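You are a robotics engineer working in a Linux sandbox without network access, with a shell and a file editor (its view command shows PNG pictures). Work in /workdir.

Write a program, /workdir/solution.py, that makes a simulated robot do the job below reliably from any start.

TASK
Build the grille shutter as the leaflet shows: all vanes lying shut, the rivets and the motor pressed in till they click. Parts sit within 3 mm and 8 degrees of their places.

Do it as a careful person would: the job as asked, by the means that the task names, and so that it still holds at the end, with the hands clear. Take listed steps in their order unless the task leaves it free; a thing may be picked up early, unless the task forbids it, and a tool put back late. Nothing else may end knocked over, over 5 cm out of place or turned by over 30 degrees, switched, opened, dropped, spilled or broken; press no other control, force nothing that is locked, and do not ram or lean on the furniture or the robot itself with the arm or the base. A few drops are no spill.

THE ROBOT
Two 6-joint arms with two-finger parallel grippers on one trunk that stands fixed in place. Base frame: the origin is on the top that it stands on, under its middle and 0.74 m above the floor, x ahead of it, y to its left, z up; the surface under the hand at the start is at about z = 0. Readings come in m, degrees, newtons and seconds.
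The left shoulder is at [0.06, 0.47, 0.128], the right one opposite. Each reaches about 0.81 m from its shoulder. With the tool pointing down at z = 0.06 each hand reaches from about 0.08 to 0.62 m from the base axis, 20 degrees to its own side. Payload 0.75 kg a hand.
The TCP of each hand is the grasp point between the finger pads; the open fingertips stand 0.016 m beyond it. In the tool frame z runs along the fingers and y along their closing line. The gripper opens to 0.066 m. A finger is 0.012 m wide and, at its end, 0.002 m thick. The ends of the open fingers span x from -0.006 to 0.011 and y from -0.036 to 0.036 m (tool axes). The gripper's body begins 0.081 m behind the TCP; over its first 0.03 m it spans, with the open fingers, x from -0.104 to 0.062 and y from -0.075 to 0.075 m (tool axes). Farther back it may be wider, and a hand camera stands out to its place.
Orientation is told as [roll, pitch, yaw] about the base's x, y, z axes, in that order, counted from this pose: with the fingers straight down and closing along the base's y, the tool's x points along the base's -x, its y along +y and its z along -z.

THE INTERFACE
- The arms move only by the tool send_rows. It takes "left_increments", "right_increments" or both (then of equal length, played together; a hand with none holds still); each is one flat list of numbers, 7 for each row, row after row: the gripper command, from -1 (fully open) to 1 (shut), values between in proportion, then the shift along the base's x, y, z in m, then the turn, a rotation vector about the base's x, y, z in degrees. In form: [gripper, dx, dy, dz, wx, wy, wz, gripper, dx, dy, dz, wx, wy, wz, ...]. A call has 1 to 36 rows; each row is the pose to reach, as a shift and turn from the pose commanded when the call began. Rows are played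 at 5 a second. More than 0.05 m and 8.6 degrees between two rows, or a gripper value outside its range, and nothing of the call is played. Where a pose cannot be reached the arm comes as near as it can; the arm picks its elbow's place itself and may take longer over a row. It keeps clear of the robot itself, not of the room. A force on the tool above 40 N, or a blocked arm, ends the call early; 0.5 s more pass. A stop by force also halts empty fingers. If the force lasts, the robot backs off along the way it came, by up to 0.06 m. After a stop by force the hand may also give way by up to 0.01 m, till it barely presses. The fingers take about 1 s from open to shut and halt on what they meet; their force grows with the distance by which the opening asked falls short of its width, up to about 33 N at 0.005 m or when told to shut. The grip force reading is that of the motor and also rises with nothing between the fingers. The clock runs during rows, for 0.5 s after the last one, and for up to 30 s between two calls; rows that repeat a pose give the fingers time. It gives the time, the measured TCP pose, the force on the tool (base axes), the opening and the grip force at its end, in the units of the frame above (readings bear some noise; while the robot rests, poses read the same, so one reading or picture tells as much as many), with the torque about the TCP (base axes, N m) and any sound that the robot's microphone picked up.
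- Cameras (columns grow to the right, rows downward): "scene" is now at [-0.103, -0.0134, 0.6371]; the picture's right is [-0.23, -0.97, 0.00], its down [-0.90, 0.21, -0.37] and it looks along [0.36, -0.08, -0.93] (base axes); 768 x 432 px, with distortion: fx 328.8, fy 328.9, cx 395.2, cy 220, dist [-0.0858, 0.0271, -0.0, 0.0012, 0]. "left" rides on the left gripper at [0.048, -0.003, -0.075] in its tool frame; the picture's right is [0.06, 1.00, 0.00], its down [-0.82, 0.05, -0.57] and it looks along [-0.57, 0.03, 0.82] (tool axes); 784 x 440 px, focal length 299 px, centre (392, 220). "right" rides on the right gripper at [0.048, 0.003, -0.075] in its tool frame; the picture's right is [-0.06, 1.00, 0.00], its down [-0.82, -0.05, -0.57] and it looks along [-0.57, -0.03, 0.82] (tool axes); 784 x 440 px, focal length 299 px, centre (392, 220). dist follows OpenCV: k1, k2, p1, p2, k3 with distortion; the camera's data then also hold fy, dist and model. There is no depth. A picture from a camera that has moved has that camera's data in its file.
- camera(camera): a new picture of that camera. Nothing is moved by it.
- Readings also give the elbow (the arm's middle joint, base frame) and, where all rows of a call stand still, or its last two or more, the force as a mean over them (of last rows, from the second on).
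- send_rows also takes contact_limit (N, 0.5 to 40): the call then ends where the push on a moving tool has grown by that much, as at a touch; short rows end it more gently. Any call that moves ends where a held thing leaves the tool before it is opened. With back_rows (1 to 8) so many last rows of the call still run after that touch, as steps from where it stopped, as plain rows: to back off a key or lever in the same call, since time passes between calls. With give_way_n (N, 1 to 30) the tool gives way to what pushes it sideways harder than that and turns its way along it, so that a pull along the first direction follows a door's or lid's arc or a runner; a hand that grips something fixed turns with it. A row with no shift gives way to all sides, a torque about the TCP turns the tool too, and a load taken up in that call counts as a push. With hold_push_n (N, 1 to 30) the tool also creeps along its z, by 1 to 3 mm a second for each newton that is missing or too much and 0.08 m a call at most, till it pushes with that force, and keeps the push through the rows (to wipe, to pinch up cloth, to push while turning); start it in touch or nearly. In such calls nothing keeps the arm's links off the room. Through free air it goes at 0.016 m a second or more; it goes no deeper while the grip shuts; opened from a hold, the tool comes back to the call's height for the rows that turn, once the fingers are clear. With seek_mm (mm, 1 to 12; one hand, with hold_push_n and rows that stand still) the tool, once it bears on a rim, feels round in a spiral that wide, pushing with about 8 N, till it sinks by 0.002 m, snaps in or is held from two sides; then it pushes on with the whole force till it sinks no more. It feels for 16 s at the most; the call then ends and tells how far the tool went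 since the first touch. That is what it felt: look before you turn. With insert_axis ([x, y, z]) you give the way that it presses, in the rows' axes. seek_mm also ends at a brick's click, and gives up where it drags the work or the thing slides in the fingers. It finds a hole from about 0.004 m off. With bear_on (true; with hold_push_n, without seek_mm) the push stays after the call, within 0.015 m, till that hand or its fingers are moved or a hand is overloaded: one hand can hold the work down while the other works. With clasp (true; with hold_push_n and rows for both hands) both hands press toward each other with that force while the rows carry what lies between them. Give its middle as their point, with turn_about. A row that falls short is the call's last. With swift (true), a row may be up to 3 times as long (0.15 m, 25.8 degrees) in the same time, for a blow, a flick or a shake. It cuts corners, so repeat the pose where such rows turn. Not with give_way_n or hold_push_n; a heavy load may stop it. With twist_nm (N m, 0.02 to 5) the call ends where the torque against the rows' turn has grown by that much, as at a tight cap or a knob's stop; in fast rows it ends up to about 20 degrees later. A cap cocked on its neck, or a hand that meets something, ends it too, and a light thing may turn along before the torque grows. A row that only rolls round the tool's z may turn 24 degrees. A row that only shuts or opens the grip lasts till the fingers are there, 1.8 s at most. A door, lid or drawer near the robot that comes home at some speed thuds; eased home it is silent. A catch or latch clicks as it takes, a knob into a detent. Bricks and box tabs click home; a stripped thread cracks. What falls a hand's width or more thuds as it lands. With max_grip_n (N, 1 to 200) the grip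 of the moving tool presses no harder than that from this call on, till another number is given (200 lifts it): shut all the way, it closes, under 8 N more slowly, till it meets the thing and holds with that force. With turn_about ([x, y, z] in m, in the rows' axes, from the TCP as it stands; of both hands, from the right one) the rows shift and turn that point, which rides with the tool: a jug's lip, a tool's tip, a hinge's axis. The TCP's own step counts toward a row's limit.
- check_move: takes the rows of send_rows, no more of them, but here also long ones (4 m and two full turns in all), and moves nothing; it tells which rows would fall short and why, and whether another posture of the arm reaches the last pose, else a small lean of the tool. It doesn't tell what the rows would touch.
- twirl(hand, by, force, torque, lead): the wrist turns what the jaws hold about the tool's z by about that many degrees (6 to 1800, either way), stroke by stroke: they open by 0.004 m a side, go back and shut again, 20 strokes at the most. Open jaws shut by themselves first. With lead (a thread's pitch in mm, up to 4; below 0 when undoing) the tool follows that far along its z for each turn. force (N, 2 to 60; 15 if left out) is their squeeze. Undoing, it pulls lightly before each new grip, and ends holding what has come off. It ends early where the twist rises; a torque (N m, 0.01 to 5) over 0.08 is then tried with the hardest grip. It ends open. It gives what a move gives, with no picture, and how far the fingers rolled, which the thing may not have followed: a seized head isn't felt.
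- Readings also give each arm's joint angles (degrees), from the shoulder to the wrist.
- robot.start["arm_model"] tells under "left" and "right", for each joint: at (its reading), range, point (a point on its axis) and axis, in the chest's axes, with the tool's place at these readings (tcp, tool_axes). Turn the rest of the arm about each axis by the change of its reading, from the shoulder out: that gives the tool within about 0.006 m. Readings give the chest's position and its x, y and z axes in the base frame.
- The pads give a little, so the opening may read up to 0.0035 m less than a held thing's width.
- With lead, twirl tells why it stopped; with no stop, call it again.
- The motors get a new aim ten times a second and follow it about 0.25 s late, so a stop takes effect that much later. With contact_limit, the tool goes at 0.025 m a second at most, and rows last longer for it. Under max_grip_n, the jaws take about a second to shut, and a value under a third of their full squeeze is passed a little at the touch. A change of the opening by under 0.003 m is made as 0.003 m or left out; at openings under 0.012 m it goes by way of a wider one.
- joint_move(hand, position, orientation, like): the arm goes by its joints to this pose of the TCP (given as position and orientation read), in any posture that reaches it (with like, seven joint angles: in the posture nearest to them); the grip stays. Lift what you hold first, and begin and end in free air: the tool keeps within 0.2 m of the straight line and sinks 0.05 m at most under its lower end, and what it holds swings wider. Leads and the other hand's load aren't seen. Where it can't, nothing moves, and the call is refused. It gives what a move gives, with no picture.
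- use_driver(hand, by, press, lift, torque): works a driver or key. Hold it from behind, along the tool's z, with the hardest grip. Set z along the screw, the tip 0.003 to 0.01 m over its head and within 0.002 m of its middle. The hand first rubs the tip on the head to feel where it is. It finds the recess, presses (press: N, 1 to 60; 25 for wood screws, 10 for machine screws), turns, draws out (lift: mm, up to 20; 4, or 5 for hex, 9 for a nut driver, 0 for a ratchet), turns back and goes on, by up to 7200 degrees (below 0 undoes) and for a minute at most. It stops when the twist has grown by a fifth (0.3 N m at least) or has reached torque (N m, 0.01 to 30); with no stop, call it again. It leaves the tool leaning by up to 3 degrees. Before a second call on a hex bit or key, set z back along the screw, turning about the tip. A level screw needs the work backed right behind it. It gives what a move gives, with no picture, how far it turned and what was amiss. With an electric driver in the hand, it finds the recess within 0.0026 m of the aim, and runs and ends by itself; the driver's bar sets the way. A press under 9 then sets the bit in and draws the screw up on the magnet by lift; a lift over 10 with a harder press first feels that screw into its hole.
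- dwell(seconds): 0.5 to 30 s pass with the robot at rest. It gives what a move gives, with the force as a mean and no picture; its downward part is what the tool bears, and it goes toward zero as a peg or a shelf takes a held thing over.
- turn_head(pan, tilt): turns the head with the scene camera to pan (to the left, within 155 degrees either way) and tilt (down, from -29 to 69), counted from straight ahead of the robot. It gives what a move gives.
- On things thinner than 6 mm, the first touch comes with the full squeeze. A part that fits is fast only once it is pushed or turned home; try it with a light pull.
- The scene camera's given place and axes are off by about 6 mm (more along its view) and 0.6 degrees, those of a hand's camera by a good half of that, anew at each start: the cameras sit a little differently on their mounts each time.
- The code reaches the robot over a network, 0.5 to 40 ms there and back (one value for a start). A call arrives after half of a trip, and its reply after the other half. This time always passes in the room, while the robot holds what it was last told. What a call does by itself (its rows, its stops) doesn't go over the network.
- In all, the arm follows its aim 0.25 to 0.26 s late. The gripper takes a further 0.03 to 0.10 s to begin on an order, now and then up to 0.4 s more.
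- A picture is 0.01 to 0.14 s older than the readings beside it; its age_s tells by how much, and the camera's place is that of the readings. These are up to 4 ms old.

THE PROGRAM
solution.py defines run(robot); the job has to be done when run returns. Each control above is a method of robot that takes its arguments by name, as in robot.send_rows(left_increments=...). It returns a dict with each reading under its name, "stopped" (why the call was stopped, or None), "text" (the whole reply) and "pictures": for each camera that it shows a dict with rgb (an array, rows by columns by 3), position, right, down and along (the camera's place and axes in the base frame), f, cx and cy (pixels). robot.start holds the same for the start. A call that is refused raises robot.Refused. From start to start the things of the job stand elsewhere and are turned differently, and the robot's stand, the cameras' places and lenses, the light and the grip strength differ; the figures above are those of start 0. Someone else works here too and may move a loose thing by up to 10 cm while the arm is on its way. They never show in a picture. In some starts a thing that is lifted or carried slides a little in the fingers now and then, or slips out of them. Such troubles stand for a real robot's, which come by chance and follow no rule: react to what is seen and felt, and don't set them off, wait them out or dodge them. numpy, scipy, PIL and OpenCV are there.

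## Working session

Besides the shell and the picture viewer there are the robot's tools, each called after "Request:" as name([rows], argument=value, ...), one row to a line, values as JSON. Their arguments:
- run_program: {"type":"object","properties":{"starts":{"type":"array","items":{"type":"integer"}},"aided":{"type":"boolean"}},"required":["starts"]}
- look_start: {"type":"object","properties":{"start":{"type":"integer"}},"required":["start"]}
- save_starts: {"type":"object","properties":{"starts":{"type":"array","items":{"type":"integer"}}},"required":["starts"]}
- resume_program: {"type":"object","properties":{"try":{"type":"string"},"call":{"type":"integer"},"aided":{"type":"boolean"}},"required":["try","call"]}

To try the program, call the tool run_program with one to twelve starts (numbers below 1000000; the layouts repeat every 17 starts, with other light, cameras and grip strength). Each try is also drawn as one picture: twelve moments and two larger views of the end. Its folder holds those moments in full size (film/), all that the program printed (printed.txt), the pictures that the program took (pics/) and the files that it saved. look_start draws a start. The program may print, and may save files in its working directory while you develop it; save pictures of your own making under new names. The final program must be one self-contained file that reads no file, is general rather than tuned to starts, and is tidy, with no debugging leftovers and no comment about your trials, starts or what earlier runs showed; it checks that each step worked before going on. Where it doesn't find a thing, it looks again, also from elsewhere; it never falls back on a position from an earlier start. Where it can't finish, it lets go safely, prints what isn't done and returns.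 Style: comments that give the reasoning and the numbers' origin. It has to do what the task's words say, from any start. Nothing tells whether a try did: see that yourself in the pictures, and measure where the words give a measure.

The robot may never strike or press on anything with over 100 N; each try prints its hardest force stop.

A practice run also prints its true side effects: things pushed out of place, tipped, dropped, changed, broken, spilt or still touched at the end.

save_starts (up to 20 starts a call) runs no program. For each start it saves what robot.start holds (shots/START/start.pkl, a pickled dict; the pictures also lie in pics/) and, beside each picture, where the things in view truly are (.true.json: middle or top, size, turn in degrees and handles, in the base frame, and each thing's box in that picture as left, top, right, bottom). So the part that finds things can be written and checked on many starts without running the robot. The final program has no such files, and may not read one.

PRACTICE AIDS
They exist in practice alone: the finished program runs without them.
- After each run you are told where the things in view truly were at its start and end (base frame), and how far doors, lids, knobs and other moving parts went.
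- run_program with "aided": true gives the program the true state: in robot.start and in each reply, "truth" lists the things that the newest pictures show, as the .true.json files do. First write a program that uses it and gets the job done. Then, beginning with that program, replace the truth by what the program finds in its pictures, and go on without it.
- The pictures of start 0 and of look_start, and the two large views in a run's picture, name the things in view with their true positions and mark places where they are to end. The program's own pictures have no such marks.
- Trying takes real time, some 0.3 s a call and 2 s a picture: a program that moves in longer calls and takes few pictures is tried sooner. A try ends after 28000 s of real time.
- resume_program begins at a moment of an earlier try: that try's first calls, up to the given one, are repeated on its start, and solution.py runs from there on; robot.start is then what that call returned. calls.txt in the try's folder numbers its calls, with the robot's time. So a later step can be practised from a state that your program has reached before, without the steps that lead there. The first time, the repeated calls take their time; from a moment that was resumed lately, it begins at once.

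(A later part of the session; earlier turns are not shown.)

```bash
cd /workdir; cat src/c_arm.py
```

```text
# --------------------------------------------------------------------------------- moving

DOWN = pose(rotation=np.diag([-1.0, 1.0, -1.0]))
TIPS = shift(PAD_X, 0, FINGERTIP)
JOINTS = [0, 1, 3, 4, 5, 6]  # the readings list a seventh joint that these arms do not have
# How far a joint's aim has to lead before friction lets it move, and its N m per radian.
DEAD_BAND = np.array([0.25, 0.62, 0.43, 0.03, 0.08, 0.17]) * DEG
STIFFNESS = np.array([43, 265, 227, 10, 37, 10])
# Shoulder and elbow sag as under so many newtons at the tool; the other joints hardly do.
WEIGHT = np.array([0, 11.2, 11.6, 0, 0, 0])
STRAIGHTEST_ELBOW = 24 * DEG  # the arm is stretched out at a reading of 11 degrees
STRAIGHTEST_WRIST = 15 * DEG  # near 0 the forearm would have to spin round
POST = 28 * MM                # the robot lets the gripper's body no nearer to the head's post
BERTH = 0.17                  # kept from the post and the arm's foot, for hand and load to turn


def raised(T, millimetres):
    return shift(z=millimetres) @ T


def backed(tool, millimetres):
    return tool @ shift(z=-millimetres)


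def between(A, B, t):
    d = difference(A, B) * t
    return pose(A[:3, 3] + d[:3], motion(d)[:3, :3] @ A[:3, :3])


class Arm:
    """One arm with its camera. Its poses are true ones: readings corrected by joint offsets."""

    def __init__(self, robot, side):
        self.robot, self.side = robot, side
        self.sign = 1 if side == "left" else -1
        model, chest = robot.start["arm_model"][side], (0, 0, robot.start["chest position"][2])
        self.home = np.radians(model["at"])[JOINTS]
        self.limits = np.radians(model["range"])[JOINTS]
        self.limits[[2, 4], 0] = STRAIGHTEST_ELBOW, STRAIGHTEST_WRIST
        self.axes = np.array(model["axis"])[JOINTS]
        self.axes /= norm(self.axes)[:, None]
        self.pivots = np.array(model["point"])[JOINTS] + chest
        self.shoulder = self.pivots[1, :2]
        self.home_tool = pose(np.add(model["tcp"], chest),
                              Rotation.from_matrix(np.transpose(model["tool_axes"])).as_matrix())
        self.mount = inverse(self.home_tool) @ camera_pose(robot.start["pictures"][side])
        self.offsets, self.base = np.zeros(6), np.eye(4)
        self.joints = self.home
        self.slack = np.zeros(6)  # where each joint stands in its dead band, from -1 to 1
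        self.aim = self.home + self.lag(self.home)
        self.grip, self.opening = -1.0, robot.start[side + "_grip_width"]
        self.wrist = apply(inverse(self.home_tool), self.pivots[4])
        stretched = self.forward(np.r_[self.home[:2], STRAIGHTEST_ELBOW + 6 * DEG, self.home[3:]])
        self.span = norm(apply(stretched[0], self.wrist) - self.pivots[1])
        self.table_hue = None
        self.clicks = 0

    def forward(self, joints):
        """The tool's pose and Jacobian at these joint angles."""
        T, axes, pivots = np.eye(4), [], []
        for axis, pivot, angle in zip(self.axes, self.pivots, joints - self.home):
            axes.append(T[:3, :3] @ axis)
            pivots.append(apply(T, pivot))
            R = cv2.Rodrigues(axis * angle)[0]
            T = T @ pose(pivot - R @ pivot, R)
        T = T @ self.home_tool
        return T, np.c_[np.cross(axes, T[:3, 3] - pivots), axes].T

    def solve(self, target, joints):
        """Joint angles near the given ones that put the tool at the target."""
        for _ in range(40):
            T, J = self.forward(joints)
            step = np.linalg.lstsq(J, difference(T, target), rcond=None)[0]
            joints = joints + step / max(1, abs(step).max() / 0.3)
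            if abs(step).max() < 1e-4:
                return joints
        raise Setback(f"a pose is out of the {self.side} arm's reach")

    def joints_for(self, target, near=None):
        """The joint readings at which the tool truly is at the target."""
        joints = self.solve(inverse(self.base) @ target, self.home if near is None else near)
        return (joints - self.offsets + np.pi) % (2 * np.pi) - np.pi

    def bends_to(self, target):
        """Whether the joints' ranges allow the pose, with 4 degrees to spare."""
        try:
            joints = self.joints_for(target)
        except Setback:
            return False
        return ((self.limits - joints[:, None]) * (-1, 1) > 4 * DEG).all()

    def tool_at(self, joints):
        return self.base @ self.forward(joints + self.offsets)[0]

    @property
    def tool(self):
        return self.tool_at(self.joints)

    def rows(self, aims):
        start = self.forward(self.aim)[0]
        rows = [(self.grip, *difference(start, self.forward(aim)[0]) / np.repeat([1, DEG], 3))
                for aim in aims]
        return {self.side + "_increments": np.ravel(rows).tolist()}

    def play(self, aims):
        """Sends joint aims as rows and reads where the arm got to."""
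        for i in range(0, len(aims), 36):
            batch = aims[i:i + 36]
            try:
                reply = self.robot.send_rows(**self.rows(batch))
            except self.robot.Refused as refusal:
                raise Setback(f"the robot refuses a move: {refusal}") from None
            angles = Rotation.from_euler("xyz", reply[self.side + "_orientation"], degrees=True)
            read = pose(reply[self.side + "_position"], angles.as_matrix()) @ DOWN
            self.joints = self.solve(read, np.radians(reply[self.side + "_joint angles"])[JOINTS])
            self.opening, self.aim = reply[self.side + "_grip_width"], batch[-1]
            self.clicks += any(word in str(reply.get("heard")) for word in ("snap", "click"))
            trouble = reply["stopped"] or next((k for k in reply if "out of reach" in k), None)
            if trouble:
                # The robot has dropped its aim and holds the arm where it is.
                self.aim = self.joints + self.lag(self.joints)
                raise Setback(trouble)

    def path(self, targets, stride):
        """Joint readings along straight lines through the targets, stride mm a row at most."""
        path, here = [self.joints], self.tool
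        for target in targets:
            d = difference(here, target) / MM_DEG
            count = int(max(norm(d[:3]) / stride, norm(d[3:]) / 7)) + 1
            for k in range(count):
                joints = self.joints_for(between(here, target, (k + 1) / count), path[-1])
                path.append(joints.clip(self.limits[:, 0], self.limits[:, 1] - DEG))
            here = target
        return path[1:]

    def lag(self, joints):
        """How far the aims have to lead the joints, for the arm's weight and its friction."""
        return WEIGHT * self.forward(joints)[1][2] / STIFFNESS + self.slack * DEAD_BAND

    def surplus(self):
        """The lag beyond that: a small error of the model in free air, a push when touching."""
        return self.aim - self.joints - self.lag(self.joints)

    def follow(self, path, surplus):
        aims = []
        for last, joints in zip([self.joints] + path, path):
            self.slack = (self.slack + (joints - last) / (0.08 * DEG)).clip(-1, 1)
            aims.append(joints + self.lag(joints) + surplus)
        self.play(aims)

    def move(self, *targets, stride=30):
        self.follow(self.path(targets, stride), 0)

    def rest(self):
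        """Waits in free air until the arm has stopped swaying, and learns from where it is."""
        for _ in range(4):
            before = self.tool
            self.play([self.aim])
            if norm(offset(before, self.tool)[:3]) < 0.7:
                break
        self.aim = self.aim - 0.3 * self.surplus()

    def settle(self, target, tolerance):
        """Corrects until the fingertips are within the tolerance (tool axes; mm and degrees).

        The joints stick and jump, so each correction lands a little at random; the demand is
        eased step by step so that the last landing is one of the better ones.
        """
        def error(joints):
            return offset(target @ TIPS, self.tool_at(joints) @ TIPS) / tolerance

        for k in range(25):
            miss, allowed = error(self.joints), 1 + (k / 14) ** 2
            if abs(miss).max() < allowed:
                return
            if norm(self.forward(self.joints)[1][:3] @ self.surplus()) > 12 * MM:
                break
            # The wrist has the least friction and the shoulder the most, so it is used last.
            J = np.transpose([error(self.joints + 1e-4 * e) - miss for e in np.eye(6)]) / 1e-4
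            for used in ((0, 0, 0, 1, 1, 1), (0, 0, 1, 1, 1, 1), (1, 0, 1, 1, 1, 1), 1):
                step = np.linalg.lstsq(J * used, -miss, rcond=None)[0]
                if abs(miss + J @ step).max() < 0.75 * allowed:
                    break
            self.follow([self.joints + 0.7 * step], self.surplus())
        raise Setback(f"the {self.side} hand does not get to its place")

    def lower(self, target):
        """Sinks to a pose in short stages, so that it bears on an obstacle with 10 N at most."""
        height = (self.tool[2, 3] - target[2, 3]) / MM
        for stage in np.linspace(height, 0, max(0, int(height / 13.5)) + 2)[1:]:
            for _ in range(2):
                self.follow(self.path([raised(target, stage)], 4), self.surplus())
                missing = (self.tool[2, 3] - target[2, 3]) / MM - stage
                if not 1.2 < missing < 5:
                    break
            if missing > 3:
                return

    def lift(self, millimetres):
        """Takes any push off and raises the hand."""
        self.move(self.drawn_in(raised(self.tool, millimetres)), stride=8)

    def press(self):
        """Pushes down ever harder until something clicks or the fingers slip off.

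        Each joint's aim leads by just the torque that the push needs of it, so the soft arm
        pushes straight. Push fits take up to 24 N, and the robot stops itself at 40 N.
        """
        start, per_newton = self.aim, -self.forward(self.joints)[1][2] / STIFFNESS
        clicks, floor = self.clicks, self.tool[2, 3] - 8 * MM
        for force in (6, 12, 17, 22, 27, 32):
            self.play([start + per_newton * (force - k) for k in (3, 1.5, 0)])
            if self.clicks > clicks or self.tool[2, 3] < floor:
                break
        eased = self.aim - self.surplus()
        self.play([(self.aim + eased) / 2, eased])

    def drawn_in(self, T):
        """The pose, moved level toward the shoulder as far as the arm's length demands."""
        wrist = apply(T, self.wrist) - apply(self.base, self.pivots[1])
        excess = 1 - np.sqrt(max(0, self.span ** 2 - wrist[2] ** 2)) / norm(wrist[:2])
        return pose(-max(0, excess) * wrist * (1, 1, 0)) @ T

    def kept_off(self, T):
        """The pose, moved level out of the berths of the post and of the arm's own foot."""
        place = T[:3, 3].copy()
        for centre in (np.zeros(2), self.shoulder):
            away = place[:2] - centre
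            place[:2] = centre + away * max(1, BERTH / norm(away))
        return self.drawn_in(pose(place, T[:3, :3]))

    def route(self, target, height):
        """Waypoints up to a height, round the post and the arm's own foot, and to the target."""
        start, end = (self.drawn_in(raised(T, max(0, height - T[2, 3] / MM)))
                      for T in (self.tool, target))
        d = difference(start, end) / MM_DEG
        if norm(d[:2]) < 50 and norm(d[3:]) < 20:
            return [start, end, target]
        first, last = self.joints_for(start, self.joints), self.joints_for(end)
        way = []
        for t in np.linspace(0, 1, 5):
            # Turning as the joints would keeps the wrist within its range.
            rotation = self.tool_at(first + t * (last - first))[:3, :3]
            place = between(self.kept_off(start), self.kept_off(end), t)[:3, 3]
            way.append(self.kept_off(pose(place, rotation)))
        return [start, *way, end, target]

    def travel(self, target, height=100):
        self.move(*self.route(target, height))
        self.rest()

    def spans(self, T):
        """A quick test that the arm is long enough, and that the hand keeps off the post."""
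        if not np.array_equal(self.drawn_in(T), T):
            return False
        if norm(apply(T, HAND_BODY)[:, :2]).min() > POST + 25 * MM:
            return True
        try:
            # The robot keeps clear of itself by its own readings.
            return norm(apply(self.forward(self.joints_for(T))[0], HAND_BODY)[:, :2]).min() > POST
        except Setback:
            return False

    def reaches(self, target):
        """Asks the robot if the arm gets there clear of itself, with 6 mm to spare."""
        toward = min((centre - target[:2, 3] for centre in (0, self.shoulder)), key=norm)
        beyond = pose((*6 * MM * toward / norm(toward), 0)) @ target
        if not self.bends_to(target):
            return False
        try:
            aims = [self.joints_for(T) for T in (*self.route(target, 100), self.drawn_in(beyond))]
            return "fall short" not in self.robot.check_move(**self.rows(aims))["text"]
        except (Setback, self.robot.Refused):
            return False

    def park(self):
        """Beside the work, out of the other arm's way and the scene camera's."""
        place = pose((0.26, 0.36 * self.sign, 0.2)) @ DOWN
        if norm(difference(self.tool, place)[:3]) > 0.04:
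            self.travel(place, 120)

    def set_opening(self, millimetres):
        """Takes effect with the next move."""
        self.grip = 1 - millimetres / 33

    def fingers(self, millimetres):
        self.set_opening(millimetres)
        self.play([self.aim] * 3)

    def picture(self):
        return self.robot.camera(camera=self.side)["pictures"][self.side]

    def look(self):
        return View(self.picture(), self.joints, self.tool, self.mount, self.opening, self.table_hue)

    def sighting(self, point, yaw, inward, forward, distance):
        """A pose that shows a point above the fingertips, leaning toward shoulder and front."""
        T = turn(x=-self.sign * inward) @ turn(y=forward) @ turn(z=-self.sign * yaw) @ DOWN
        return pose(point - apply(T @ self.mount @ turn(x=18), np.array([0, 0, distance]))) @ T

    def calibrate(self, sightings, frame, mount):
        """Finds the joint offsets at which all (view, fit)s show one frame.

        Returns the frame's pose, and by how many mm the worst view disagrees with it.
        """
        seen = [(view.joints, inverse(view.camera) @ found.pose,
                 # No view is trusted to better than 0.3 mm and 0.1 degrees.
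                 np.linalg.cholesky(np.linalg.inv(
                     np.linalg.inv(found.information + np.eye(6))
                     + np.diag(np.repeat([0.3, 0.1], 3) * MM_DEG) ** 2)).T)
                for view, found in sightings]

        def unpack(x):
            """x counts in the errors to be expected of joints, mount and scene camera."""
            return (x[:6] * 2.5 * DEG, TIPS @ turn(*0.2 * x[6:9]) @ inverse(TIPS) @ mount,
                    frame @ shift(*6 * x[9:11]) @ turn(z=4 * x[11]))

        def residuals(x):
            offsets, camera, place = unpack(x)
            return np.concatenate([x] + [
                weight @ (offset(place, self.forward(joints + offsets)[0] @ camera @ M) * MM_DEG)
                for joints, M, weight in seen])

        self.offsets, self.mount, place = unpack(
            least_squares(residuals, np.zeros(12), loss="soft_l1", f_scale=2).x)
        return place, max(norm(offset(place, self.tool_at(joints) @ self.mount @ M)[:3])
                          for joints, M, _ in seen)
```

```bash
cd /workdir; cat src/d_parts.py
```

```text
# ------------------------------------------------------------------- the parts and their grips

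@dataclass(eq=False)
class Grip:
    tool: np.ndarray  # the tool's pose on the thing
    width: float      # mm between the pads


def pinches(points, width, depth, yaws, leans=(0, 22, -22), rolls=(0,)):
    """Grips whose fingertips reach past a point of a thing by depth, the plainest first.

    At no yaw the fingers close along the thing's x and the camera is on its -y side. A lean
    turns the tool about the closing line, a roll tilts that line.
    """
    return [Grip(shift(*point) @ turn(z=yaw) @ turn(y=roll) @ turn(z=90) @ DOWN @ turn(y=-lean)
                 @ shift(z=depth) @ inverse(TIPS), width)
            for roll, lean, yaw, point in itertools.product(rolls, leans, yaws, points)]


def lying(solid, *attitudes, air=0):
    """The solid's poses in these attitudes, with its lowest point on the table or just over it."""
    return [raised(T, air - apply(T, solid.corners)[:, 2].min() / MM) for T in attitudes]


@dataclass(eq=False)
class Kind:
    """How one sort of thing is handled."""
    solid: Solid
    grips: list
    rests: list = ()     # how it may lie: as laid out, then as it may have fallen
    landings: list = ()  # how it may be let go on the table, the most useful first
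    entry: float = 0     # mm above its seat at which it first meets the work
    catch: float = 0     # mm above its seat at which it waits to be pressed
    symmetry: int = 1    # in how many turns about its own z it counts as the same

    def twins(self, T):
        return [T @ turn(z=360 * k / self.symmetry) for k in range(self.symmetry)]


@dataclass(eq=False)
class Part:
    name: str
    kind: Kind
    side: str         # the arm on whose side it is laid out
    seat: np.ndarray  # its pose in the frame


UPRIGHT = np.eye(4)
ALL_ROUND = sorted(np.arange(180, -180, -22.5), key=abs)


def vane_kind(solid, rib_z):
    """A vane is taken by its rib, or by a stub if it has fallen over.

    Its weight brings it upright from a tilt of up to 57 degrees backward or 81 forward.
    """
    return Kind(solid,
                pinches([(0, y, rib_z) for y in (-16, 16, -42, 42)], 12, 3, (0, 180))
                + pinches([(0, 64, 3.5)], 7, 1.5, [0], [0], ALL_ROUND)
                + pinches([(0, -64, 3.5)], 7, 1.5, [180], [0], ALL_ROUND),
                lying(solid, UPRIGHT, turn(y=-90), turn(y=155)),
                lying(solid, UPRIGHT) + lying(solid, turn(y=-40), turn(y=62), turn(y=155), air=3),
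                RAIL_TOP - NOTCH_FLOOR)


# The drive vane is taken higher up its rib, so that the fingers clear the frame's end bar.
DRIVES, VANES = vane_kind(DRIVE, 15), vane_kind(VANE, 12)
# The fingers go between the vanes' ribs. A bar on edge falls flat once tilted by 37 degrees.
BAR_POINTS = [(x, 0, 6) for x in (5, -44, 44, -68, 68)]
BARS = Kind(BAR,
            pinches(BAR_POINTS, 16, 3, [90]) + pinches(BAR_POINTS, 12, 2, [90], rolls=(90, -90)),
            lying(BAR, UPRIGHT, turn(x=90)),
            lying(BAR, UPRIGHT) + lying(BAR, turn(x=41), air=4) + lying(BAR, turn(x=90)),
            PIN_TOP - RAIL_TOP, symmetry=2)
# A fallen rivet is taken with the hand leaning one way, and set in with it leaning the other.
RIVETS = Kind(RIVET,
              pinches([(0, 0, 6.5)], 16, 4, [0], (*ALL_ROUND, 40, -40, 50, -50)),
              [shift(z=HOLDER_TOP)] + lying(RIVET, turn(x=90), turn(x=180)),
              lying(RIVET, turn(x=90), turn(x=40)), STEM, 1.5, 8)
MOTORS = Kind(MOTOR,
              pinches([(0, 0, 22)], 44, 4, (0, 180), ALL_ROUND)
              + pinches(itertools.product((-16, 16), [0], (11, 28)), 34, 3, (90, -90), ALL_ROUND),
              lying(MOTOR, UPRIGHT, turn(x=90), turn(y=90), turn(y=-90), turn(x=180), turn(x=-60)),
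              lying(MOTOR, UPRIGHT, turn(x=90), turn(y=90), turn(y=-90), turn(x=180)), 13, 1.5)
# The frame is slid by its end bar, of which the last vane's blade leaves only the top free.
FRAMES = Kind(FRAME, pinches([(END_BAR_X, y, z) for z in (11, 18) for y in (0, 30, -30)],
                             13.5, 3, (0, 180)))

PARTS = [
    Part("the drive vane", DRIVES, "left", shift(NOTCHES[0], 0, NOTCH_FLOOR)),
    *(Part(f"grey vane {k}", VANES, "left", shift(NOTCHES[k], 0, NOTCH_FLOOR)) for k in (1, 2, 3)),
    *(Part(f"the {which} {kind.solid.name}", kind, "right", shift(RIVET_X, y, z))
      for kind, z in ((BARS, RAIL_TOP), (RIVETS, RAIL_TOP + BAR_TOP))
      for which, y in (("far", RAIL_Y), ("near", -RAIL_Y))),
    Part("the motor", MOTORS, "right", shift(NOTCHES[0], TRAY_Y, TRAY_FLOOR)),
]


@lru_cache
def shutter(*parts):
    """The frame with these parts in it, as one solid."""
    return Solid("shutter", frame_pieces() + [
        (COLOUR_NAMES[colour], apply(part.seat, corners) / MM) for part in parts
        for colour, corners in zip(part.kind.solid.colours, part.kind.solid.pieces)])
```

```bash
cd /workdir; sed -n 1,420p src/e_job.py
```

```text
# -------------------------------------------------------------------------------- the job

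CARRY = 55    # mm of air under a carried part; the tallest thing passed is 44 mm high
FOUND = 0.6   # fits of a thing that is there score 0.7 to 1, fits of nothing below 0.5
# Views of the frame that tell the joints' errors apart: the hand's turn, its lean toward the
# shoulder and the front (degrees), and the camera's distance (m).
STANCES = ((90, 10, 0, 0.28), (90, 35, 0, 0.30), (170, 25, 0, 0.22), (135, 10, 15, 0.16),
           (45, 15, 30, 0.2), (0, 25, 10, 0.27), (0, 35, 0, 0.17), (0, 8, 0, 0.16))


@dataclass
class Load:
    kind: Kind
    arm: Arm
    width: float
    held: np.ndarray    # its pose in the tool
    origin: np.ndarray  # where it was taken from


def turned_spread(T, spread):
    """A spread along the outer axes of a pose, told along its own."""
    return (np.reshape(spread, (2, 3)) @ abs(T[:3, :3])).ravel()


def spun(solid, T, degrees):
    """The pose, turned about the vertical through the solid's middle."""
    middle = pose(apply(T, solid.middle))
    return middle @ turn(z=degrees) @ inverse(middle) @ T


class Job:
    def __init__(self, robot):
        self.robot = robot
        self.arms = {side: Arm(robot, side) for side in ("left", "right")}
        self.bench = self.frame = self.load = None
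        self.fitted = []    # parts seen in their seats
        self.clicked = []   # parts heard to click home
        self.strays = {}    # the points where parts that have gone amiss were last known to be
        self.blocked = []   # poses that the hand could not get to

    def pending(self):
        return [part for part in PARTS
                if part not in (self.clicked if part.kind.catch else self.fitted)]

    def assembly(self, without=None):
        return [(shutter(*(part for part in self.fitted if part is not without)), self.frame)]

    def around(self, kind, T):
        """What is known to lie near a thing at this pose."""
        in_holder = kind is RIVETS and T[2, 2] > 0.95 and abs(T[2, 3] / MM - HOLDER_TOP) < 4
        return self.assembly() * (kind is not FRAMES) + [(SOCKET, T)] * bool(in_holder)

    def go(self, arm, target, height=100):
        """Only one arm is over the work at a time."""
        for other in self.arms.values():
            if other is not arm:
                other.park()
        arm.travel(arm.drawn_in(target), height)

    # ---- finding the frame

    def outlooks(self):
        """Pictures of the table with their cameras' poses: from the head, then from the hands."""
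        for arm in self.arms.values():
            arm.park()
        picture = self.robot.camera(camera="scene")["pictures"]["scene"]
        self.bench = Bench(picture)
        yield picture, camera_pose(picture)
        for y, arm in itertools.product((0, 0.25), self.arms.values()):
            target = arm.sighting((0.18, y * arm.sign, 0), 60, 15, 0, 0.32)
            if arm.reaches(target):
                self.go(arm, target)
                yield arm.picture(), arm.tool @ arm.mount

    def candidates(self, solid, rests):
        """Rough poses of things that look like the solid, as a list for each outlook."""
        for picture, camera in self.outlooks():
            found = []
            for rest in rests:
                height = 0.8 * apply(rest, solid.corners)[:, 2].max()
                found += Overview(picture, camera, height).find(solid, rest, self.bench.area)
            yield [T for _, T in sorted(found, key=lambda f: -f[0])]

    def sight_frame(self, arm, stance, spread):
        """Looks at the whole frame from a stance; returns the view and the fit, or None."""
        target = arm.sighting(self.frame[:3, 3], *stance)
        if not (self.bench.clears(apply(target, HAND_BODY)) and arm.reaches(target)):
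            return None
        self.go(arm, target, 0)
        view = arm.look()
        found = fit(view, *self.assembly()[0], spread)
        return (view, found) if found.quality > FOUND else None

    def calibrate(self, arm):
        """Learns an arm's errors from views of the frame, and its camera's from the fingers."""
        stated, errors = arm.mount, []
        for places in filter(None, self.candidates(FRAME, [UPRIGHT])):
            self.frame, sightings = places[0], []
            for stance in STANCES:
                sighting = self.sight_frame(arm, stance, (18, 18, 12, 3, 3, 5))
                if sighting:
                    sightings.append(sighting)
                    view = sighting[0]
                    fingers = fit(view, OPEN_FINGERS, view.camera @ inverse(stated),
                                  (4, 4, 6, .3, .3, .3))
                    if fingers.quality > FOUND:
                        errors.append(offset(stated, inverse(fingers.pose) @ view.camera))
                    mount = stated @ motion(np.median(errors or [np.zeros(6)], axis=0) * MM_DEG)
                    self.frame, worst = arm.calibrate(sightings, places[0], mount)
            if len(sightings) >= 5 and worst < 4:
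                arm.table_hue = np.median([view.colours.hue for view, _ in sightings], axis=0)
                return self.frame
            arm.offsets = np.zeros(6)
        raise Setback(f"the {arm.side} hand's camera does not make out the frame")

    def views_of_frame(self):
        """Finds the frame afresh, and yields views of it from one side after the other."""
        for places in filter(None, self.candidates(shutter(*self.fitted), [UPRIGHT])):
            self.frame, seen = places[0], False
            for stance, side in itertools.product((STANCES[0], STANCES[5]), ("right", "left")):
                sighting = self.sight_frame(self.arms[side], stance, (12, 12, .3, .05, .05, 4))
                if sighting:
                    self.frame, seen = sighting[1].pose, True
                    yield sighting[0]
            if seen:
                return
        raise Setback("the frame is nowhere to be seen")

    def track_frame(self, view, spread):
        """Corrects the frame's pose, if the view shows enough of it."""
        others = [(self.load.kind.solid, view.tool @ self.load.held)] if self.load else []
        found = fit(view, *self.assembly()[0], spread, others)
        if found.quality > FOUND:
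            self.frame = found.pose
        return found.quality > FOUND

    # ---- checking the work

    def seated(self, part, found, view):
        """Whether a fit shows a part within the task's 3 mm and 8 degrees of its seat.

        A part left on a rim is at least 4.5 mm too high; the camera judges depth to 0.8 %.
        """
        miss = min((offset(self.frame @ part.seat, twin) for twin in part.kind.twins(found.pose)),
                   key=lambda d: norm(d[3:]))
        doubt = 0.008 * norm(offset(view.camera, found.pose)[:3])
        return (found.quality > FOUND and norm(miss[:2]) < 2.8
                and abs(miss[2]) < 1.5 + doubt + part.kind.catch
                and norm(miss[3:5 if part.kind is RIVETS else 6]) < 6)

    def inspect(self, part, view):
        found = fit(view, part.kind.solid, self.frame @ part.seat, (1.5, 1.5, 2, 1.5, 1.5, 1.5),
                    self.assembly(without=part))
        return self.seated(part, found, view)

    def review(self):
        """Returns the fitted parts that no view shows in their seats, and takes them up again."""
        # A dropped part may hide them, so they are not judged until it has been picked up.
        doubtful = [] if self.strays else self.fitted
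        for view in self.views_of_frame():
            doubtful = [part for part in doubtful if not self.inspect(part, view)]
            if not doubtful:
                break
        for part in doubtful:
            # What has clicked, or lies under a seated part, can't have come out.
            covered = not part.kind.catch and any(
                other.seat[2, 3] > part.seat[2, 3] and other.seat[1, 3] * part.seat[1, 3] >= 0
                for other in self.fitted if other not in doubtful)
            if not covered and part not in self.clicked:
                self.fitted.remove(part)
                self.strays[part] = apply(self.frame @ part.seat, part.kind.solid.middle)
        return doubtful

    # ---- finding loose parts

    def look_down_on(self, point, side):
        """A view of a point from 0.2 m above it, clear of the fingers; None if out of reach."""
        for arm in sorted(self.arms.values(), key=lambda arm: arm.side != side):
            for yaw in (0, -45, -90, 45, -135, 90):
                wanted = pose(point) @ turn(z=yaw * arm.sign) @ shift(-20, 0, 100) @ DOWN
                target = arm.kept_off(wanted)
                if (abs(offset(wanted, target)[:2]) < (30, 110)).all() and (
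                        self.bench.clears(apply(target, HAND_BODY)) and arm.reaches(target)):
                    self.go(arm, target)
                    return arm.look()
        return None

    def recognise(self, view, kind, point):
        """The fit that best explains a view of a loose thing near a point, or None.

        It is sought as it was laid out, then as it may have fallen, then on top of other things.
        """
        solid, fits = kind.solid, []
        for rests, height in ((kind.rests[:1], 0), (kind.rests[1:], 0),
                              (kind.rests, 8), (kind.rests, 18), (kind.rests, 29)):
            tilt = min(18, 0.7 / norm(solid.corners - solid.middle).max()) if height else 1
            for rest in (raised(rest, height) for rest in rests):
                top = 0.8 * apply(rest, solid.corners)[:, 2].max()
                overview = Overview(view.picture, view.camera, top, point[:2], (170, 170),
                                    view.colours.hue)
                near = norm(overview.places - point[:2]) < 45 * MM
                for _, rough in overview.find(solid, rest, near, 0.3)[:2]:
                    # The map tells neither a thing's two ends apart nor the motor's sides.
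                    for angle in range(0, 360, 45 if kind is MOTORS else 180):
                        guess = spun(solid, rough, angle)
                        spread = turned_spread(guess, (8, 8, 5 if height else 2, tilt, tilt, 12))
                        found = fit(view, solid, guess, spread, self.around(kind, guess))
                        others = self.around(kind, found.pose)
                        if found.quality > FOUND and intrusion(
                                apply(found.pose, solid.core), self.assembly()) < 1.5:
                            fits.append((likeness(view, solid, found.pose, others), found))
            match, best = max(fits, key=lambda f: f[0] * f[1].quality ** 2, default=(0, None))
            if match > 0.75 and best.quality > 0.88:
                break
        return best if match > 0.15 and best.quality > 0.7 else None

    def locate(self, part):
        """Finds a thing of the part's kind that is not yet fitted; returns the fit and view."""
        def points():
            if part in self.strays:
                yield self.strays[part]
            for places in self.candidates(solid, part.kind.rests[:2]):
                # The parts already fitted show up as well, so the frame is searched last.
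                places = sorted(places[:6], key=lambda T: (
                    abs(offset(self.frame, T)[:2]) < (100, 90)).all())
                distinct = []
                for point in (apply(T, solid.middle) for T in places):
                    if all(norm(point - other) > 35 * MM for other in distinct):
                        distinct.append(point)
                yield from distinct[:4]

        solid = part.kind.solid
        for point in points():
            view = self.look_down_on(point, part.side)
            found = view and self.recognise(view, part.kind, point)
            if found:
                return found, view
        self.strays.pop(part, None)
        raise Setback("it is nowhere to be seen within reach")

    # ---- choosing grips and places

    def admits(self, arm, tool):
        return self.bench.clears(apply(tool, HAND_BODY)) and arm.spans(raised(tool, 20))

    def holds(self, kind, arm, grip, T):
        """The twins of a pose at which there is room for a grip, the easiest on the wrist first."""
        outward = T[:2, 3] - arm.shoulder
        outward = outward / norm(outward) + (1, 0)
        for twin in sorted(kind.twins(T), key=lambda twin: (twin @ grip.tool)[:2, 0] @ outward):
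            tool = twin @ grip.tool
            # Beyond a lean of 54 degrees the hand lies on the table whichever side is down.
            if tool[2, 2] < -np.cos(54 * DEG) and self.admits(arm, tool):
                fingers = np.vstack([finger_points(grip.width + gap, 45) for gap in (3, 11)])
                if (intrusion(apply(tool, fingers), [(kind.solid, twin), *self.around(kind, twin)])
                        < 0 and arm.bends_to(tool)):
                    yield twin

    def picks(self, kind, arm, T, view):
        """The (grip, pose)s in which an arm can take a thing, without the doubtful if possible."""
        def doubtful(grip, twin):
            """Something unknown shows where a finger is to go, or the hand got stuck there."""
            tool = twin @ grip.tool
            tips = apply(inverse(view.camera) @ tool, finger_points(grip.width + 14, 8))
            pixels = view.project(tips)
            bare = view.expect(pixels, [(kind.solid, T), *self.around(kind, twin)]) == TABLE
            covered = view.colours.distance(TABLE)[view.index(pixels)] > 1.5
            return ((bare & covered & view.inside(pixels)).mean() > 0.25 or any(
                (abs(offset(tool, other)) < 12).all() for other in self.blocked))

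        picks = [(grip, twin) for grip in kind.grips for twin in self.holds(kind, arm, grip, T)]
        return [pick for pick in picks if not doubtful(*pick)] or picks

    def plan(self, kind, arm, picks, goals):
        """The first (grip, start, end) that brings a thing to one of the goals, or None."""
        for grip, start in picks:
            ends = list(itertools.islice(
                (end for goal in goals for end in self.holds(kind, arm, grip, goal)), 5))
            if ends and arm.reaches(start @ grip.tool):
                for end in ends:
                    if arm.reaches(end @ grip.tool):
                        return grip, start, end
        return None

    def spots(self, part, arm, landing):
        """Poses on the bare table that both this arm and the part's own one reach."""
        own, solid = self.arms[part.side], part.kind.solid
        places = np.mgrid[0.1:0.33:0.02, -0.3:0.31:0.02].reshape(2, -1).T
        distances = np.array([norm(places - a.shoulder) for a in (arm, own)])
        places = places[(abs(distances - 0.4) < 0.16).all(0) & (norm(places) > BERTH)]
        spots = []
        for yaw in ALL_ROUND:
            T = turn(z=heading(self.frame) + yaw) @ landing
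            outline = apply(T, solid.samples[::5, 0])[:, :2]
            rooms = np.array([self.bench.room(outline + place) for place in places])
            spots += [pose((*places[k], 0)) @ T for k in np.argsort(-rooms)[:9:4]
                      if rooms[k] > 18 * MM]
        return spots

    def workable(self, frame, margin):
        """Whether the arms reach all empty seats of a frame there, give or take some mm."""
        return all(any(self.admits(self.arms[part.side], shift(*d) @ T @ part.kind.grips[0].tool)
                       for T in part.kind.twins(frame @ part.seat))
                   for d in ((-margin, 0), (0, margin), (0, -margin))
                   for part in self.pending()[::-1])

    # ---- handling

    def grasp(self, kind, arm, grip, T):
        """Measures a thing once more from close by and shuts the fingers on it."""
        tool = T @ grip.tool
        depth = FINGERTIP + (tool[2, 3] - apply(T, kind.solid.corners)[:, 2].max()) / MM / tool[2, 2]
        self.go(arm, raised(backed(tool, depth + 12), 35))
        arm.set_opening(min(66, kind.grips[0].width + 24))
        arm.move(arm.drawn_in(backed(tool, depth + 12)))
        arm.settle(arm.drawn_in(backed(tool, depth + 8)), (2, 2, 3, 1, 1, 1))
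        found = fit(arm.look(), kind.solid, T, turned_spread(T, (3, 3, 1, .4, .4, 2)),
                    self.around(kind, T))
        if found.quality < FOUND or norm(offset(T, found.pose)[:3]) > 10:
            raise Setback(f"the {kind.solid.name} is no longer where it lay")
        tool = found.pose @ grip.tool
        arm.set_opening(grip.width + 14)
        self.blocked.append(tool)
        arm.move(backed(tool, 1), stride=8)
        arm.settle(tool, (.8, .8, .9, .6, .6, .8))
        arm.fingers(0)
        held = inverse(arm.tool) @ found.pose
        # The fingers draw the thing to their middle.
        held = shift(y=-(held @ grip.tool)[1, 3] / MM) @ held
        self.load = Load(kind, arm, grip.width, held, found.pose)
        self.check_grip()
        self.blocked.pop()

    def gripping(self):
        """The pads give by up to 3.5 mm."""
        return bool(self.load) and -4 < self.load.arm.opening / MM - self.load.width < 1

    def check_grip(self):
        if not self.gripping():
            raise Setback(f"the {self.load.kind.solid.name} is not between the fingers")

    def measure_load(self):
        """Finds how the load sits in the fingers, in which it may have slid; returns the view."""
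        self.check_grip()
        load, view, fits = self.load, self.load.arm.look(), []
        for slide, swing in ((1, 1), (4, 6), (8, 15), (10, 30)):
            spread = turned_spread(load.held, (slide, 0.5, slide, 1, swing, 1))
            fits.append(fit(view, load.kind.solid, view.tool @ load.held, spread, self.assembly()))
            if fits[-1].quality > 0.8:
                break
        found = max(fits, key=lambda f: f.quality)
        if found.quality < FOUND:
            raise Setback("it sits askew in the fingers")
        load.held = inverse(view.tool) @ found.pose
        return view

    def carry(self, target):
        """A load that is tilted on the way swings, and gets more air under it."""
        arm = self.load.arm
        swing = norm(arm.tool[:3, 2] - target[:3, 2])
        self.go(arm, target, max(arm.tool[2, 3], target[2, 3]) / MM + 40 * swing)

    def release(self):
        load, self.load = self.load, None
        arm = load.arm
        arm.fingers(max(load.width, arm.opening / MM) + 8)
        arm.move(arm.drawn_in(backed(arm.tool, 25)), stride=8)
        arm.set_opening(66)
        arm.lift(20)

    def lay_down(self, spot):
        arm = self.load.arm
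        target = spot @ inverse(self.load.held)
        height = 6 + (STEM if len(self.around(self.load.kind, spot)) > 1 else 0)
        self.carry(raised(target, CARRY))
        arm.move(raised(target, height + 4))
        arm.settle(raised(target, height), (1, 1, 1.5, 1, 1, 2))
        arm.lower(raised(target, 0.5))
        self.release()

    def vantage(self, part, tool):
        """A pose nearer the frame's middle, from which the camera sees past the fingers."""
        return pose(-0.4 * part.seat[1, 3] * self.frame[:3, 1]) @ tool

    def insert(self, part, seat):
        """Lowers the load into its seat, and tries again beside it if it stays on the rim."""
        load, arm, kind = self.load, self.load.arm, part.kind

        def target(height):
            return raised(self.frame @ seat @ inverse(load.held) @ shift(*nudge), height)

        def measure(spread):
            seen = self.track_frame(self.measure_load(), spread)
            if norm(offset(planned, load.held)[3:]) > 8 and not (
                    self.admits(arm, target(0)) and arm.reaches(target(0))):
                raise Setback("it has slid too far in the fingers")
            return seen

        planned = load.held
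        for nudge in ((0, 0), (0, 0), (1.2, 0), (-1.2, 0)):
            self.carry(self.vantage(part, target(kind.entry + 38)))
            if not measure((5, 5, 1.5, .3, .3, 2)):
                raise Setback("the frame is not where it was")
            arm.move(target(kind.entry + 9))
            arm.settle(target(kind.entry + 6), (2, 2, 2, 1, 1, 1))
            measure((.5, .5, .5, .1, .1, .15))
            arm.settle(target(kind.entry + 3), (.45, .6, 1.5, .6, .6, .4))
            arm.lower(target(0.5))
            self.measure_load()
            # Every rim is at least 6 mm high.
            if (abs(offset(self.frame @ seat, arm.tool @ load.held)) < (4, 4, 3.5, 4, 4, 4)).all():
                return
            arm.lift(kind.entry + 10)
        raise Setback("it does not go into its seat")

    def let_go(self):
        """Puts down what is still held, and leaves both hands open and in free air."""
        load, part = self.load, (self.pending() or PARTS)[0]
        if load and load.kind is not FRAMES:
            kind, arm, T = load.kind, load.arm, load.arm.tool @ load.held
```

```bash
cd /workdir; sed -n 421,900p src/e_job.py
```

```text
            self.strays[part] = apply(T, kind.solid.middle) * (1, 1, 0) + (0, 0, 15 * MM)
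            if self.gripping() and norm(offset(load.origin, T)[:3]) > 3:
                arm.lift(max(0, CARRY + kind.entry - T[2, 3] / MM))
                goals = [load.origin] * (len(self.around(kind, load.origin)) > 1) + [
                    spot for landing in kind.landings for spot in self.spots(part, arm, landing)]
                grip = Grip(inverse(load.held), load.width)
                ends = (end for goal in goals for end in self.holds(kind, arm, grip, goal))
                end = next((end for end in ends if arm.reaches(end @ grip.tool)), load.origin)
                self.strays[part] = apply(end, kind.solid.middle)
                self.lay_down(end)
        if self.load:
            self.release()
        for arm in self.arms.values():
            if arm.tool[2, 3] < 0.09:
                arm.lift(40)
            arm.set_opening(66)

    # ---- the steps

    def arrange(self):
        """Slides the frame, as little as brings all empty seats well within reach."""
        view, steps = next(self.views_of_frame()), range(-132, 133, 6)
        moves = sorted(itertools.product(steps, steps, range(-40, 41, 4)),
                       key=lambda m: m[0] ** 2 + m[1] ** 2 + (1.7 * m[2]) ** 2)
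        goals = (shift(x, y) @ spun(FRAME, self.frame, angle) for x, y, angle in moves)
        goals = list(itertools.islice((T for T in goals if self.workable(T, 8)), 1))
        for arm in (self.arms["right"], self.arms["left"]):
            plan = self.plan(FRAMES, arm, self.picks(FRAMES, arm, self.frame, view), goals)
            if plan:
                self.grasp(FRAMES, arm, *plan[:2])
                target = plan[2] @ inverse(self.load.held)
                arm.move(target, stride=4)
                arm.settle(target, (2, 2, 3, 2, 2, 1.5))
                self.release()
                self.review()
                return
        raise Setback("the frame lies where the arms can't work on it")

    def fetch(self, part):
        """Sets a part in its seat or, if no one grip does for that, lays it down more handily."""
        kind = part.kind
        found, view = self.locate(part)
        self.strays[part] = apply(found.pose, kind.solid.middle)
        if self.seated(part, found, view):
            return self.accept(part)
        for arm in sorted(self.arms.values(), key=lambda arm: arm.side != part.side):
            picks = self.picks(kind, arm, found.pose, view)
            plan = self.plan(kind, arm, picks, [raised(self.frame @ part.seat, kind.catch)])
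            if plan:
                return self.set_in(part, arm, *plan)
            for landing in kind.landings:
                plan = self.plan(kind, arm, picks, self.spots(part, arm, landing))
                if plan:
                    self.grasp(kind, arm, *plan[:2])
                    arm.lift(CARRY)
                    self.strays[part] = apply(plan[2], kind.solid.middle)
                    return self.lay_down(plan[2])
        raise Setback("there is no way to grip it")

    def set_in(self, part, arm, grip, start, end):
        self.grasp(part.kind, arm, grip, start)
        arm.lift(CARRY)
        self.insert(part, inverse(self.frame) @ end)
        self.release()
        self.strays[part] = apply(end, part.kind.solid.middle)
        self.go(arm, self.vantage(part, arm.tool), 0)
        view = arm.look()
        self.track_frame(view, (2, 2, .5, .1, .1, .7))
        if not self.inspect(part, view):
            raise Setback("it has not stayed in its seat")
        self.accept(part)

    def accept(self, part):
        self.fitted.append(part)
        del self.strays[part]

    def press(self, part):
        """Presses a part home with the shut fingers, which can't slide along it as a grip does."""
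        kind, arm = part.kind, self.arms[part.side]
        seat = raised(self.frame @ part.seat, kind.catch)
        tools = (T @ grip.tool
                 for grip in pinches([(0, 0, kind.solid.corners[:, 2].max() / MM)], 0, -.5, (0, 180))
                 for T in self.holds(kind, arm, grip, seat))
        tool = next(filter(arm.reaches, tools), None)
        if tool is None:
            raise Setback("it can't be reached to press it")
        self.go(arm, raised(tool, 20))
        arm.fingers(0)
        arm.move(raised(tool, 8))
        arm.settle(raised(tool, 5), (1, 1, 2, .8, .8, 3))
        arm.lower(tool)
        arm.press()
        arm.lift(30)
        arm.set_opening(66)

    def advance(self):
        """Does the next thing that the first unfinished part needs."""
        part, before = self.pending()[0], [arm.clicks for arm in self.arms.values()]
        if not self.workable(self.frame, 0 if self.fitted else 4):
            return self.arrange()
        pressing = part in self.fitted
        try:
            (self.press if pressing else self.fetch)(part)
        finally:
            if part.kind.catch and [arm.clicks for arm in self.arms.values()] != before:
                self.clicked.append(part)
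        if pressing and part not in self.clicked:
            raise Setback("it has not clicked")

    def build(self):
        """Returns the parts that a last look does not show in their seats."""
        self.robot.turn_head(pan=0, tilt=68)
        # Each arm places the frame a few mm differently; from here on both use the mean.
        frames = [self.calibrate(arm) for arm in self.arms.values()]
        self.frame = between(*frames, 0.5)
        for arm, frame in zip(self.arms.values(), frames):
            arm.base = self.frame @ inverse(frame)
        attempts, shaken = dict.fromkeys(PARTS, 0), False
        while self.pending():
            part = self.pending()[0]
            attempts[part] += 1
            if attempts[part] > 9:
                raise Setback(f"{part.name} could not be fitted")
            try:
                if shaken:
                    self.let_go()
                    self.review()
                    shaken = False
                self.advance()
            except Setback as why:
                print(f"Trying {part.name} again: {why}")
                shaken = True
        return self.review()


def run(robot):
    job, doubtful = Job(robot), []
    try:
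        doubtful = job.build()
    except Setback as why:
        print(f"Giving up: {why}")
    for tidy_up in (job.let_go, *(arm.park for arm in job.arms.values())):
        try:
            tidy_up()
        except Setback as why:
            print(f"Could not clear the hands: {why}")
    undone = [part.name for part in PARTS if part in job.pending() + doubtful]
    print("Not done: " + ", ".join(undone) if undone else "The shutter is built.")
```

```bash
cd /workdir; cat dev/q2.py; echo ------; cat dev/lib.py; echo ------; cat src/z_debug.py; echo -----; cat dev/sum.sh dev/build.sh dev/ed.py; echo ----; cat dev/show.py
```

```text
exec(open('/workdir/dev/lib.py').read())
import re
for d in ['020_start10','020_start13','020_start6']:
    r=Run(d); L=open(r.d+'/log.txt').read()
    ks=[int(k) for k in re.findall(r'F(\d+) pic\d+ fit_loose<recognise',L)]
    ns=sorted({r.F[k]['n'] for k in ks})
    for n in {'020_start10':ns[:2]+ns[4:9:2],'020_start13':ns[6:8],'020_start6':ns[9:12]}[d]:
        k=[k for k in ks if r.F[k]['n']==n][0]; v,S,g,sp,o=r.args(k); j=fakejob(o); t=time.time()
        f=j.recognise(v,KIND[S.name],apply(g,S.middle))
        print(d,n,S.name,f and ('%.2f %.2f'%(f.quality,likeness(v,S,f.pose,j.around(KIND[S.name],f.pose))),f.pose[:3,3]*1e3,round(heading(f.pose)),f.pose[2,:3]),'%.0fs'%(time.time()-t))
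------
import glob,pickle,json,sys,time
for _f in sorted(glob.glob('/workdir/src/[a-y]_*.py')): exec(compile(open(_f).read(),_f,'exec'))
np.set_printoptions(suppress=True,linewidth=200,precision=2)
NAME={'shutter frame':(FRAME,(2,-19.7,0)),'drive vane':(DRIVE,(-15,-7,0)),'shutter vane':(VANE,(-15,0,0)),'keeper bar':(BAR,(0,0,0)),'push rivet':(RIVET,(0,0,26)),'shutter motor':(MOTOR,(0,-5,0))}
def tpose(t): return pose((*t['centre'][:2],0))@turn(z=t['yaw'])@shift(*NAME[t['name']][1])
def truth(i): return [(NAME[t['name']][0],tpose(t)) for t in json.load(open(f'/workdir/shots/{i}/pics/000_scene.true.json'))['things'] if t['name'] in NAME]
def draw(v,items,z=2,box=None,others=()):
    im=cv2.resize((255*(v.image[...,::-1].clip(0,255)/255.)**.7).astype(np.uint8),None,fx=z,fy=z,interpolation=cv2.INTER_CUBIC)
    if 'hand' in sys.argv:
        for P in v.hand.pieces: cv2.polylines(im,[cv2.convexHull(((v.project(apply(inverse(v.camera)@v.tool,P))+.5)*z).astype(np.int32))],True,(255,255,0),1)
    for k,(S,T) in enumerate(items):
        o=Outline(v,S,T,list(others)+items[:k]+items[k+1:])
        if not len(o.pixels): continue
        f,w=o.search(2)
        for u,ok,c in zip(o.pixels,(abs(f)<1.3)&(w>.15),o.contrasting): cv2.circle(im,tuple(np.rint(((u+.5)*z-.5)*8).astype(int)),8,(0,200,0) if ok else (0,0,255) if c else (255,0,255),-1,cv2.LINE_AA,3)
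    if box: im=im[box[1]*z:box[3]*z,box[0]*z:box[2]*z]
    return im
def sheet(ims,n=2,f='/workdir/dev/a.png'):
    ims=list(ims)
    while len(ims)%n: ims.append(ims[0]*0)
    cv2.imwrite(f,np.vstack([np.hstack(ims[i:i+n]) for i in range(0,len(ims),n)]))
class _S(dict):
    def __missing__(s,k): return shutter(*[PARTS[i] for i in k])
SOL=_S({s.name:s for s in list(globals().values()) if isinstance(s,Solid)})
class Run:
    def __init__(s,name):
        s.d=glob.glob(f'/workdir/runs/{name}')[0]; s.F,s.P=pickle.load(open(s.d+'/fits.pkl','rb'))[:2]
        ns=sorted({f['n'] for f in s.F}); fs=sorted([f for f in glob.glob(s.d+'/pics/*.png') if 'scene' not in f and '/000_' not in f],key=lambda f:int(f.split('/')[-1].split('_')[0]))
        x=pickle.load(open(s.d+'/fits.pkl','rb'))
        if len(x)>2: ns=x[2]
        s.file=dict(zip(ns,fs))
    def view(s,k):
        f=s.F[k]; p=dict(rgb=cv2.imread(s.file[f['n']])[...,::-1],f=298.8,cx=392,cy=220)
        return View(p,f['joints'],f['tool'],inverse(f['tool'])@f['camera'],f['opening'],f['hue'])
    def args(s,k): f=s.F[k]; return s.view(k),SOL[f['solid']],f['guess'],f['spread'],[(SOL[n],T) for n,T in f['others']]

KIND={k.solid.name:k for k in (DRIVES,VANES,BARS,RIVETS,MOTORS)}
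def fakejob(others):
    j=Job.__new__(Job); j.assembly=lambda without=None:[o for o in others if o[0] is not SOCKET]; return j
------


# ======== DEBUG
import pickle as _pk, sys as _sys, traceback as _tb, time as _time
np.set_printoptions(suppress=True,linewidth=250,precision=2)
_L=[]; _N=[0,0]; _F=[]; _V=[]
def _log(*a): _L.append(' '.join(str(x) for x in a))
def _who():
    f=_sys._getframe(2); s=[]
    while f and f.f_code.co_name!='run':
        if f.f_code.co_name[0] not in '<_': s.append(f.f_code.co_name)
        f=f.f_back
    return '<'.join(s[:3])
_sh=shutter
def shutter(*p):
    s=_sh(*p); s.key=tuple(PARTS.index(x) for x in p); return s
def _nm(s): return getattr(s,'key',s.name)
_fit=fit
def _fit2(view,solid,guess,spread,others=(),**k):
    r=_fit(view,solid,guess,spread,others,**k)
    if 'recognise' not in _who(): _log(f'   F{len(_F)} pic{view.n}',_who(),solid.name,'q%.2f'%r.quality,'d',offset(guess,r.pose),'at',r.pose[:3,3]*1e3,'%.1f'%heading(r.pose))
    _F.append(dict(n=view.n,side=view.side,tool=view.tool,camera=view.camera,opening=view.opening,hue=view.colours.hue,solid=_nm(solid),guess=guess,spread=spread,others=[(_nm(s),T) for s,T in others],pose=r.pose,q=r.quality,joints=view.joints,k=k))
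    return r
fit=_fit2
_look=Arm.look
def _look2(s):
    v=_look(s); v.n=_N[0]; v.side=s.side; v.opening=s.opening; return v
Arm.look=_look2
_play=Arm.play
def _play2(s,aims,**o):
    try: _play(s,aims,**o)
    finally:
        r=_N[1]; T=s.tool
        ex={k:v for k,v in r.items() if not k.startswith(('left_','right_','chest','head','left joints allow','right joints allow')) and k not in('text','time','pictures','truth','arm_model') and v is not None}
        _log(f'c{_N[0]} t{r["time"]:.0f}',s.side[0],_who(),len(aims),(T[:3,3]*1e3).round(1),Rotation.from_matrix((T@DOWN)[:3,:3]).as_euler('xyz',degrees=True).round(1),'F',r[s.side+'_force'],'w%.1f'%(s.opening*1e3),r[s.side+'_grasp_force'],ex or '')
        _P.append(dict(n=_N[0],who=_who(),side=s.side,q=s.joints,aim=s.aim,aims=aims,F=r[s.side+'_force']+r[s.side+'_moment'],J=s.forward(s.joints)[1],T=T))
_P=[]
Arm.play=_play2
_cal=Arm.calibrate
def _cal2(s,si,fr,m):
    p,w=_cal(s,si,fr,m); _log('  CAL worst %.1f'%w,s.offsets/DEG,s.mount[:3,3]*1e3,'rms',np.sqrt(np.mean([offset(p,s.forward(v.joints+s.offsets)[0]@s.mount@inverse(v.camera)@f.pose)**2 for v,f in si],0))); return p,w
Arm.calibrate=_cal2
_find=Overview.find
def _find2(s,solid,*a,**k):
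    r=_find(s,solid,*a,**k); _log('  SURVEY',_N[0],solid.name,[('%.2f'%c,*(T[:2,3]*1e3).round().tolist(),round(heading(T))) for c,T in r]); return r
Overview.find=_find2
class _R:
    def __init__(s,r): s.r=r; s.start=r.start; s.Refused=r.Refused
    def __getattr__(s,k):
        def f(**a):
            _N[0]+=1; r=getattr(s.r,k)(**a)
            if k=='send_rows': _N[1]=r
            if k=='camera' and a['camera']!='scene': _V.append(_N[0])
            if k=='check_move' and 'fall short' in r['text']: _log('  CHECK',r['text'][:200])
            return r
        return f
_seated=Job.seated
def _seated2(s,part,f,v):
    r=_seated(s,part,f,v); T=f.pose; _log('  SEAT',_who(),part.name,r,'q%.2f'%f.quality,offset(s.frame@part.seat,T).round(1)); return r
Job.seated=_seated2
_grasp=Job.grasp
def _grasp2(s,kind,arm,grip,T):
    _log('  GRASP',kind.solid.name,arm.side,[g is grip for g in kind.grips].index(True),(T[:3,3]*1e3).round(),round(heading(T)),'up',T[2,:3].round(1),'lean %.0f'%(np.arccos(-(T@grip.tool)[2,2])/DEG)); return _grasp(s,kind,arm,grip,T)
Job.grasp=_grasp2
_rec=Job.recognise
def _rec2(s,v,kind,point):
    n=len(_F); r=_rec(s,v,kind,point); m=len(_F)-n; del _F[n:]
    _F.append(dict(n=v.n,side=v.side,tool=v.tool,camera=v.camera,opening=v.opening,hue=v.colours.hue,solid=kind.solid.name,guess=pose(point),spread=None,others=[(_nm(a),T) for a,T in s.assembly()],pose=r.pose if r else pose(point),q=r.quality if r else 0,joints=v.joints))
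    _log(f'  REC F{n} pic{v.n}',kind.solid.name,m,'fits',(point*1e3).round(),r and 'q%.2f like %.2f'%(r.quality,likeness(v,kind.solid,r.pose,s.around(kind,r.pose))),*(((r.pose[:3,3]*1e3).round(1),round(heading(r.pose)),'up',r.pose[2,:3].round(2)) if r else ())); return r
Job.recognise=_rec2
_lay=Job.lay_down
def _lay2(s,T): _log('  LAY',(T[:3,3]*1e3).round(),round(heading(T)),'up',T[2,:3].round(1)); return _lay(s,T)
Job.lay_down=_lay2
_print=print
def print(*a): _print(*[str(x).replace('; the commanded pose is now the measured one','') for x in a]); _log('PRINT',*a)
_run=run
def run(robot):
    try: _run(_R(robot))
    except Exception: print(_tb.format_exc()[-900:])
    finally:
        _print('calls',_N[0],'cpu %.0f'%_time.process_time())
        open('log.txt','w').write('\n'.join(_L)+'\n'); _pk.dump((_F,_P,_V),open('fits.pkl','wb'))
-----
# sum.sh RUNNO [pattern]
for d in /workdir/runs/$1_start*; do echo "== $(basename $d)"; grep -E "${2:-PRINT|GRASP|heard|stopped|out of reach}" $d/log.txt | cut -c1-${3:-150}; done
cd /workdir; if [ "$1" = final ]; then cat src/[a-y]_*.py > solution.py; else cat src/[a-z]_*.py $1 > solution.py; fi; python -c "import ast;ast.parse(open('solution.py').read())"
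def sub(f,a,b,n=1):
    f='/workdir/src/'+f; s=open(f).read(); assert s.count(a)>=1,(f,a); open(f,'w').write(s.replace(a,b,n))
def cut(f,a,b,new):
    f='/workdir/src/'+f; s=open(f).read(); i=s.index(a); j=s.index(b,i) if b else len(s); open(f,'w').write(s[:i]+new+s[j:])
A,B,C,P,D='a_geo.py','b_vision.py','c_arm.py','d_parts.py','e_job.py'
----
exec(open('/workdir/dev/lib.py').read())
# show.py run k,k,k [mode: full|mid|zoom] [refit]
mode=sys.argv[3] if len(sys.argv)>3 else 'full'; ims=[]
for rn,ks in zip(sys.argv[1].split(';'),sys.argv[2].split(';')):
  r=Run(rn)
  for k in eval(ks+','):
    v,S,g,sp,o=r.args(k); T=r.F[k]['pose']
    if 'refit' in sys.argv: f=fit(v,S,g,sp,o); T=f.pose; print(k,'%.2f'%f.quality,offset(g,T))
    z,bx={'full':(1,None),'mid':(2,(242,0,542,220)),'zoom':(4,(332,90,452,220))}[mode]
    im=draw(v,[] if 'raw' in sys.argv else [(S,T)],z,bx,o).copy(); cv2.putText(im,str(k),(5,im.shape[0]-8),0,.7,(0,0,255),2); ims.append(im)
sheet(ims,min(len(ims),{'full':2,'mid':3,'zoom':4}[mode]))
```

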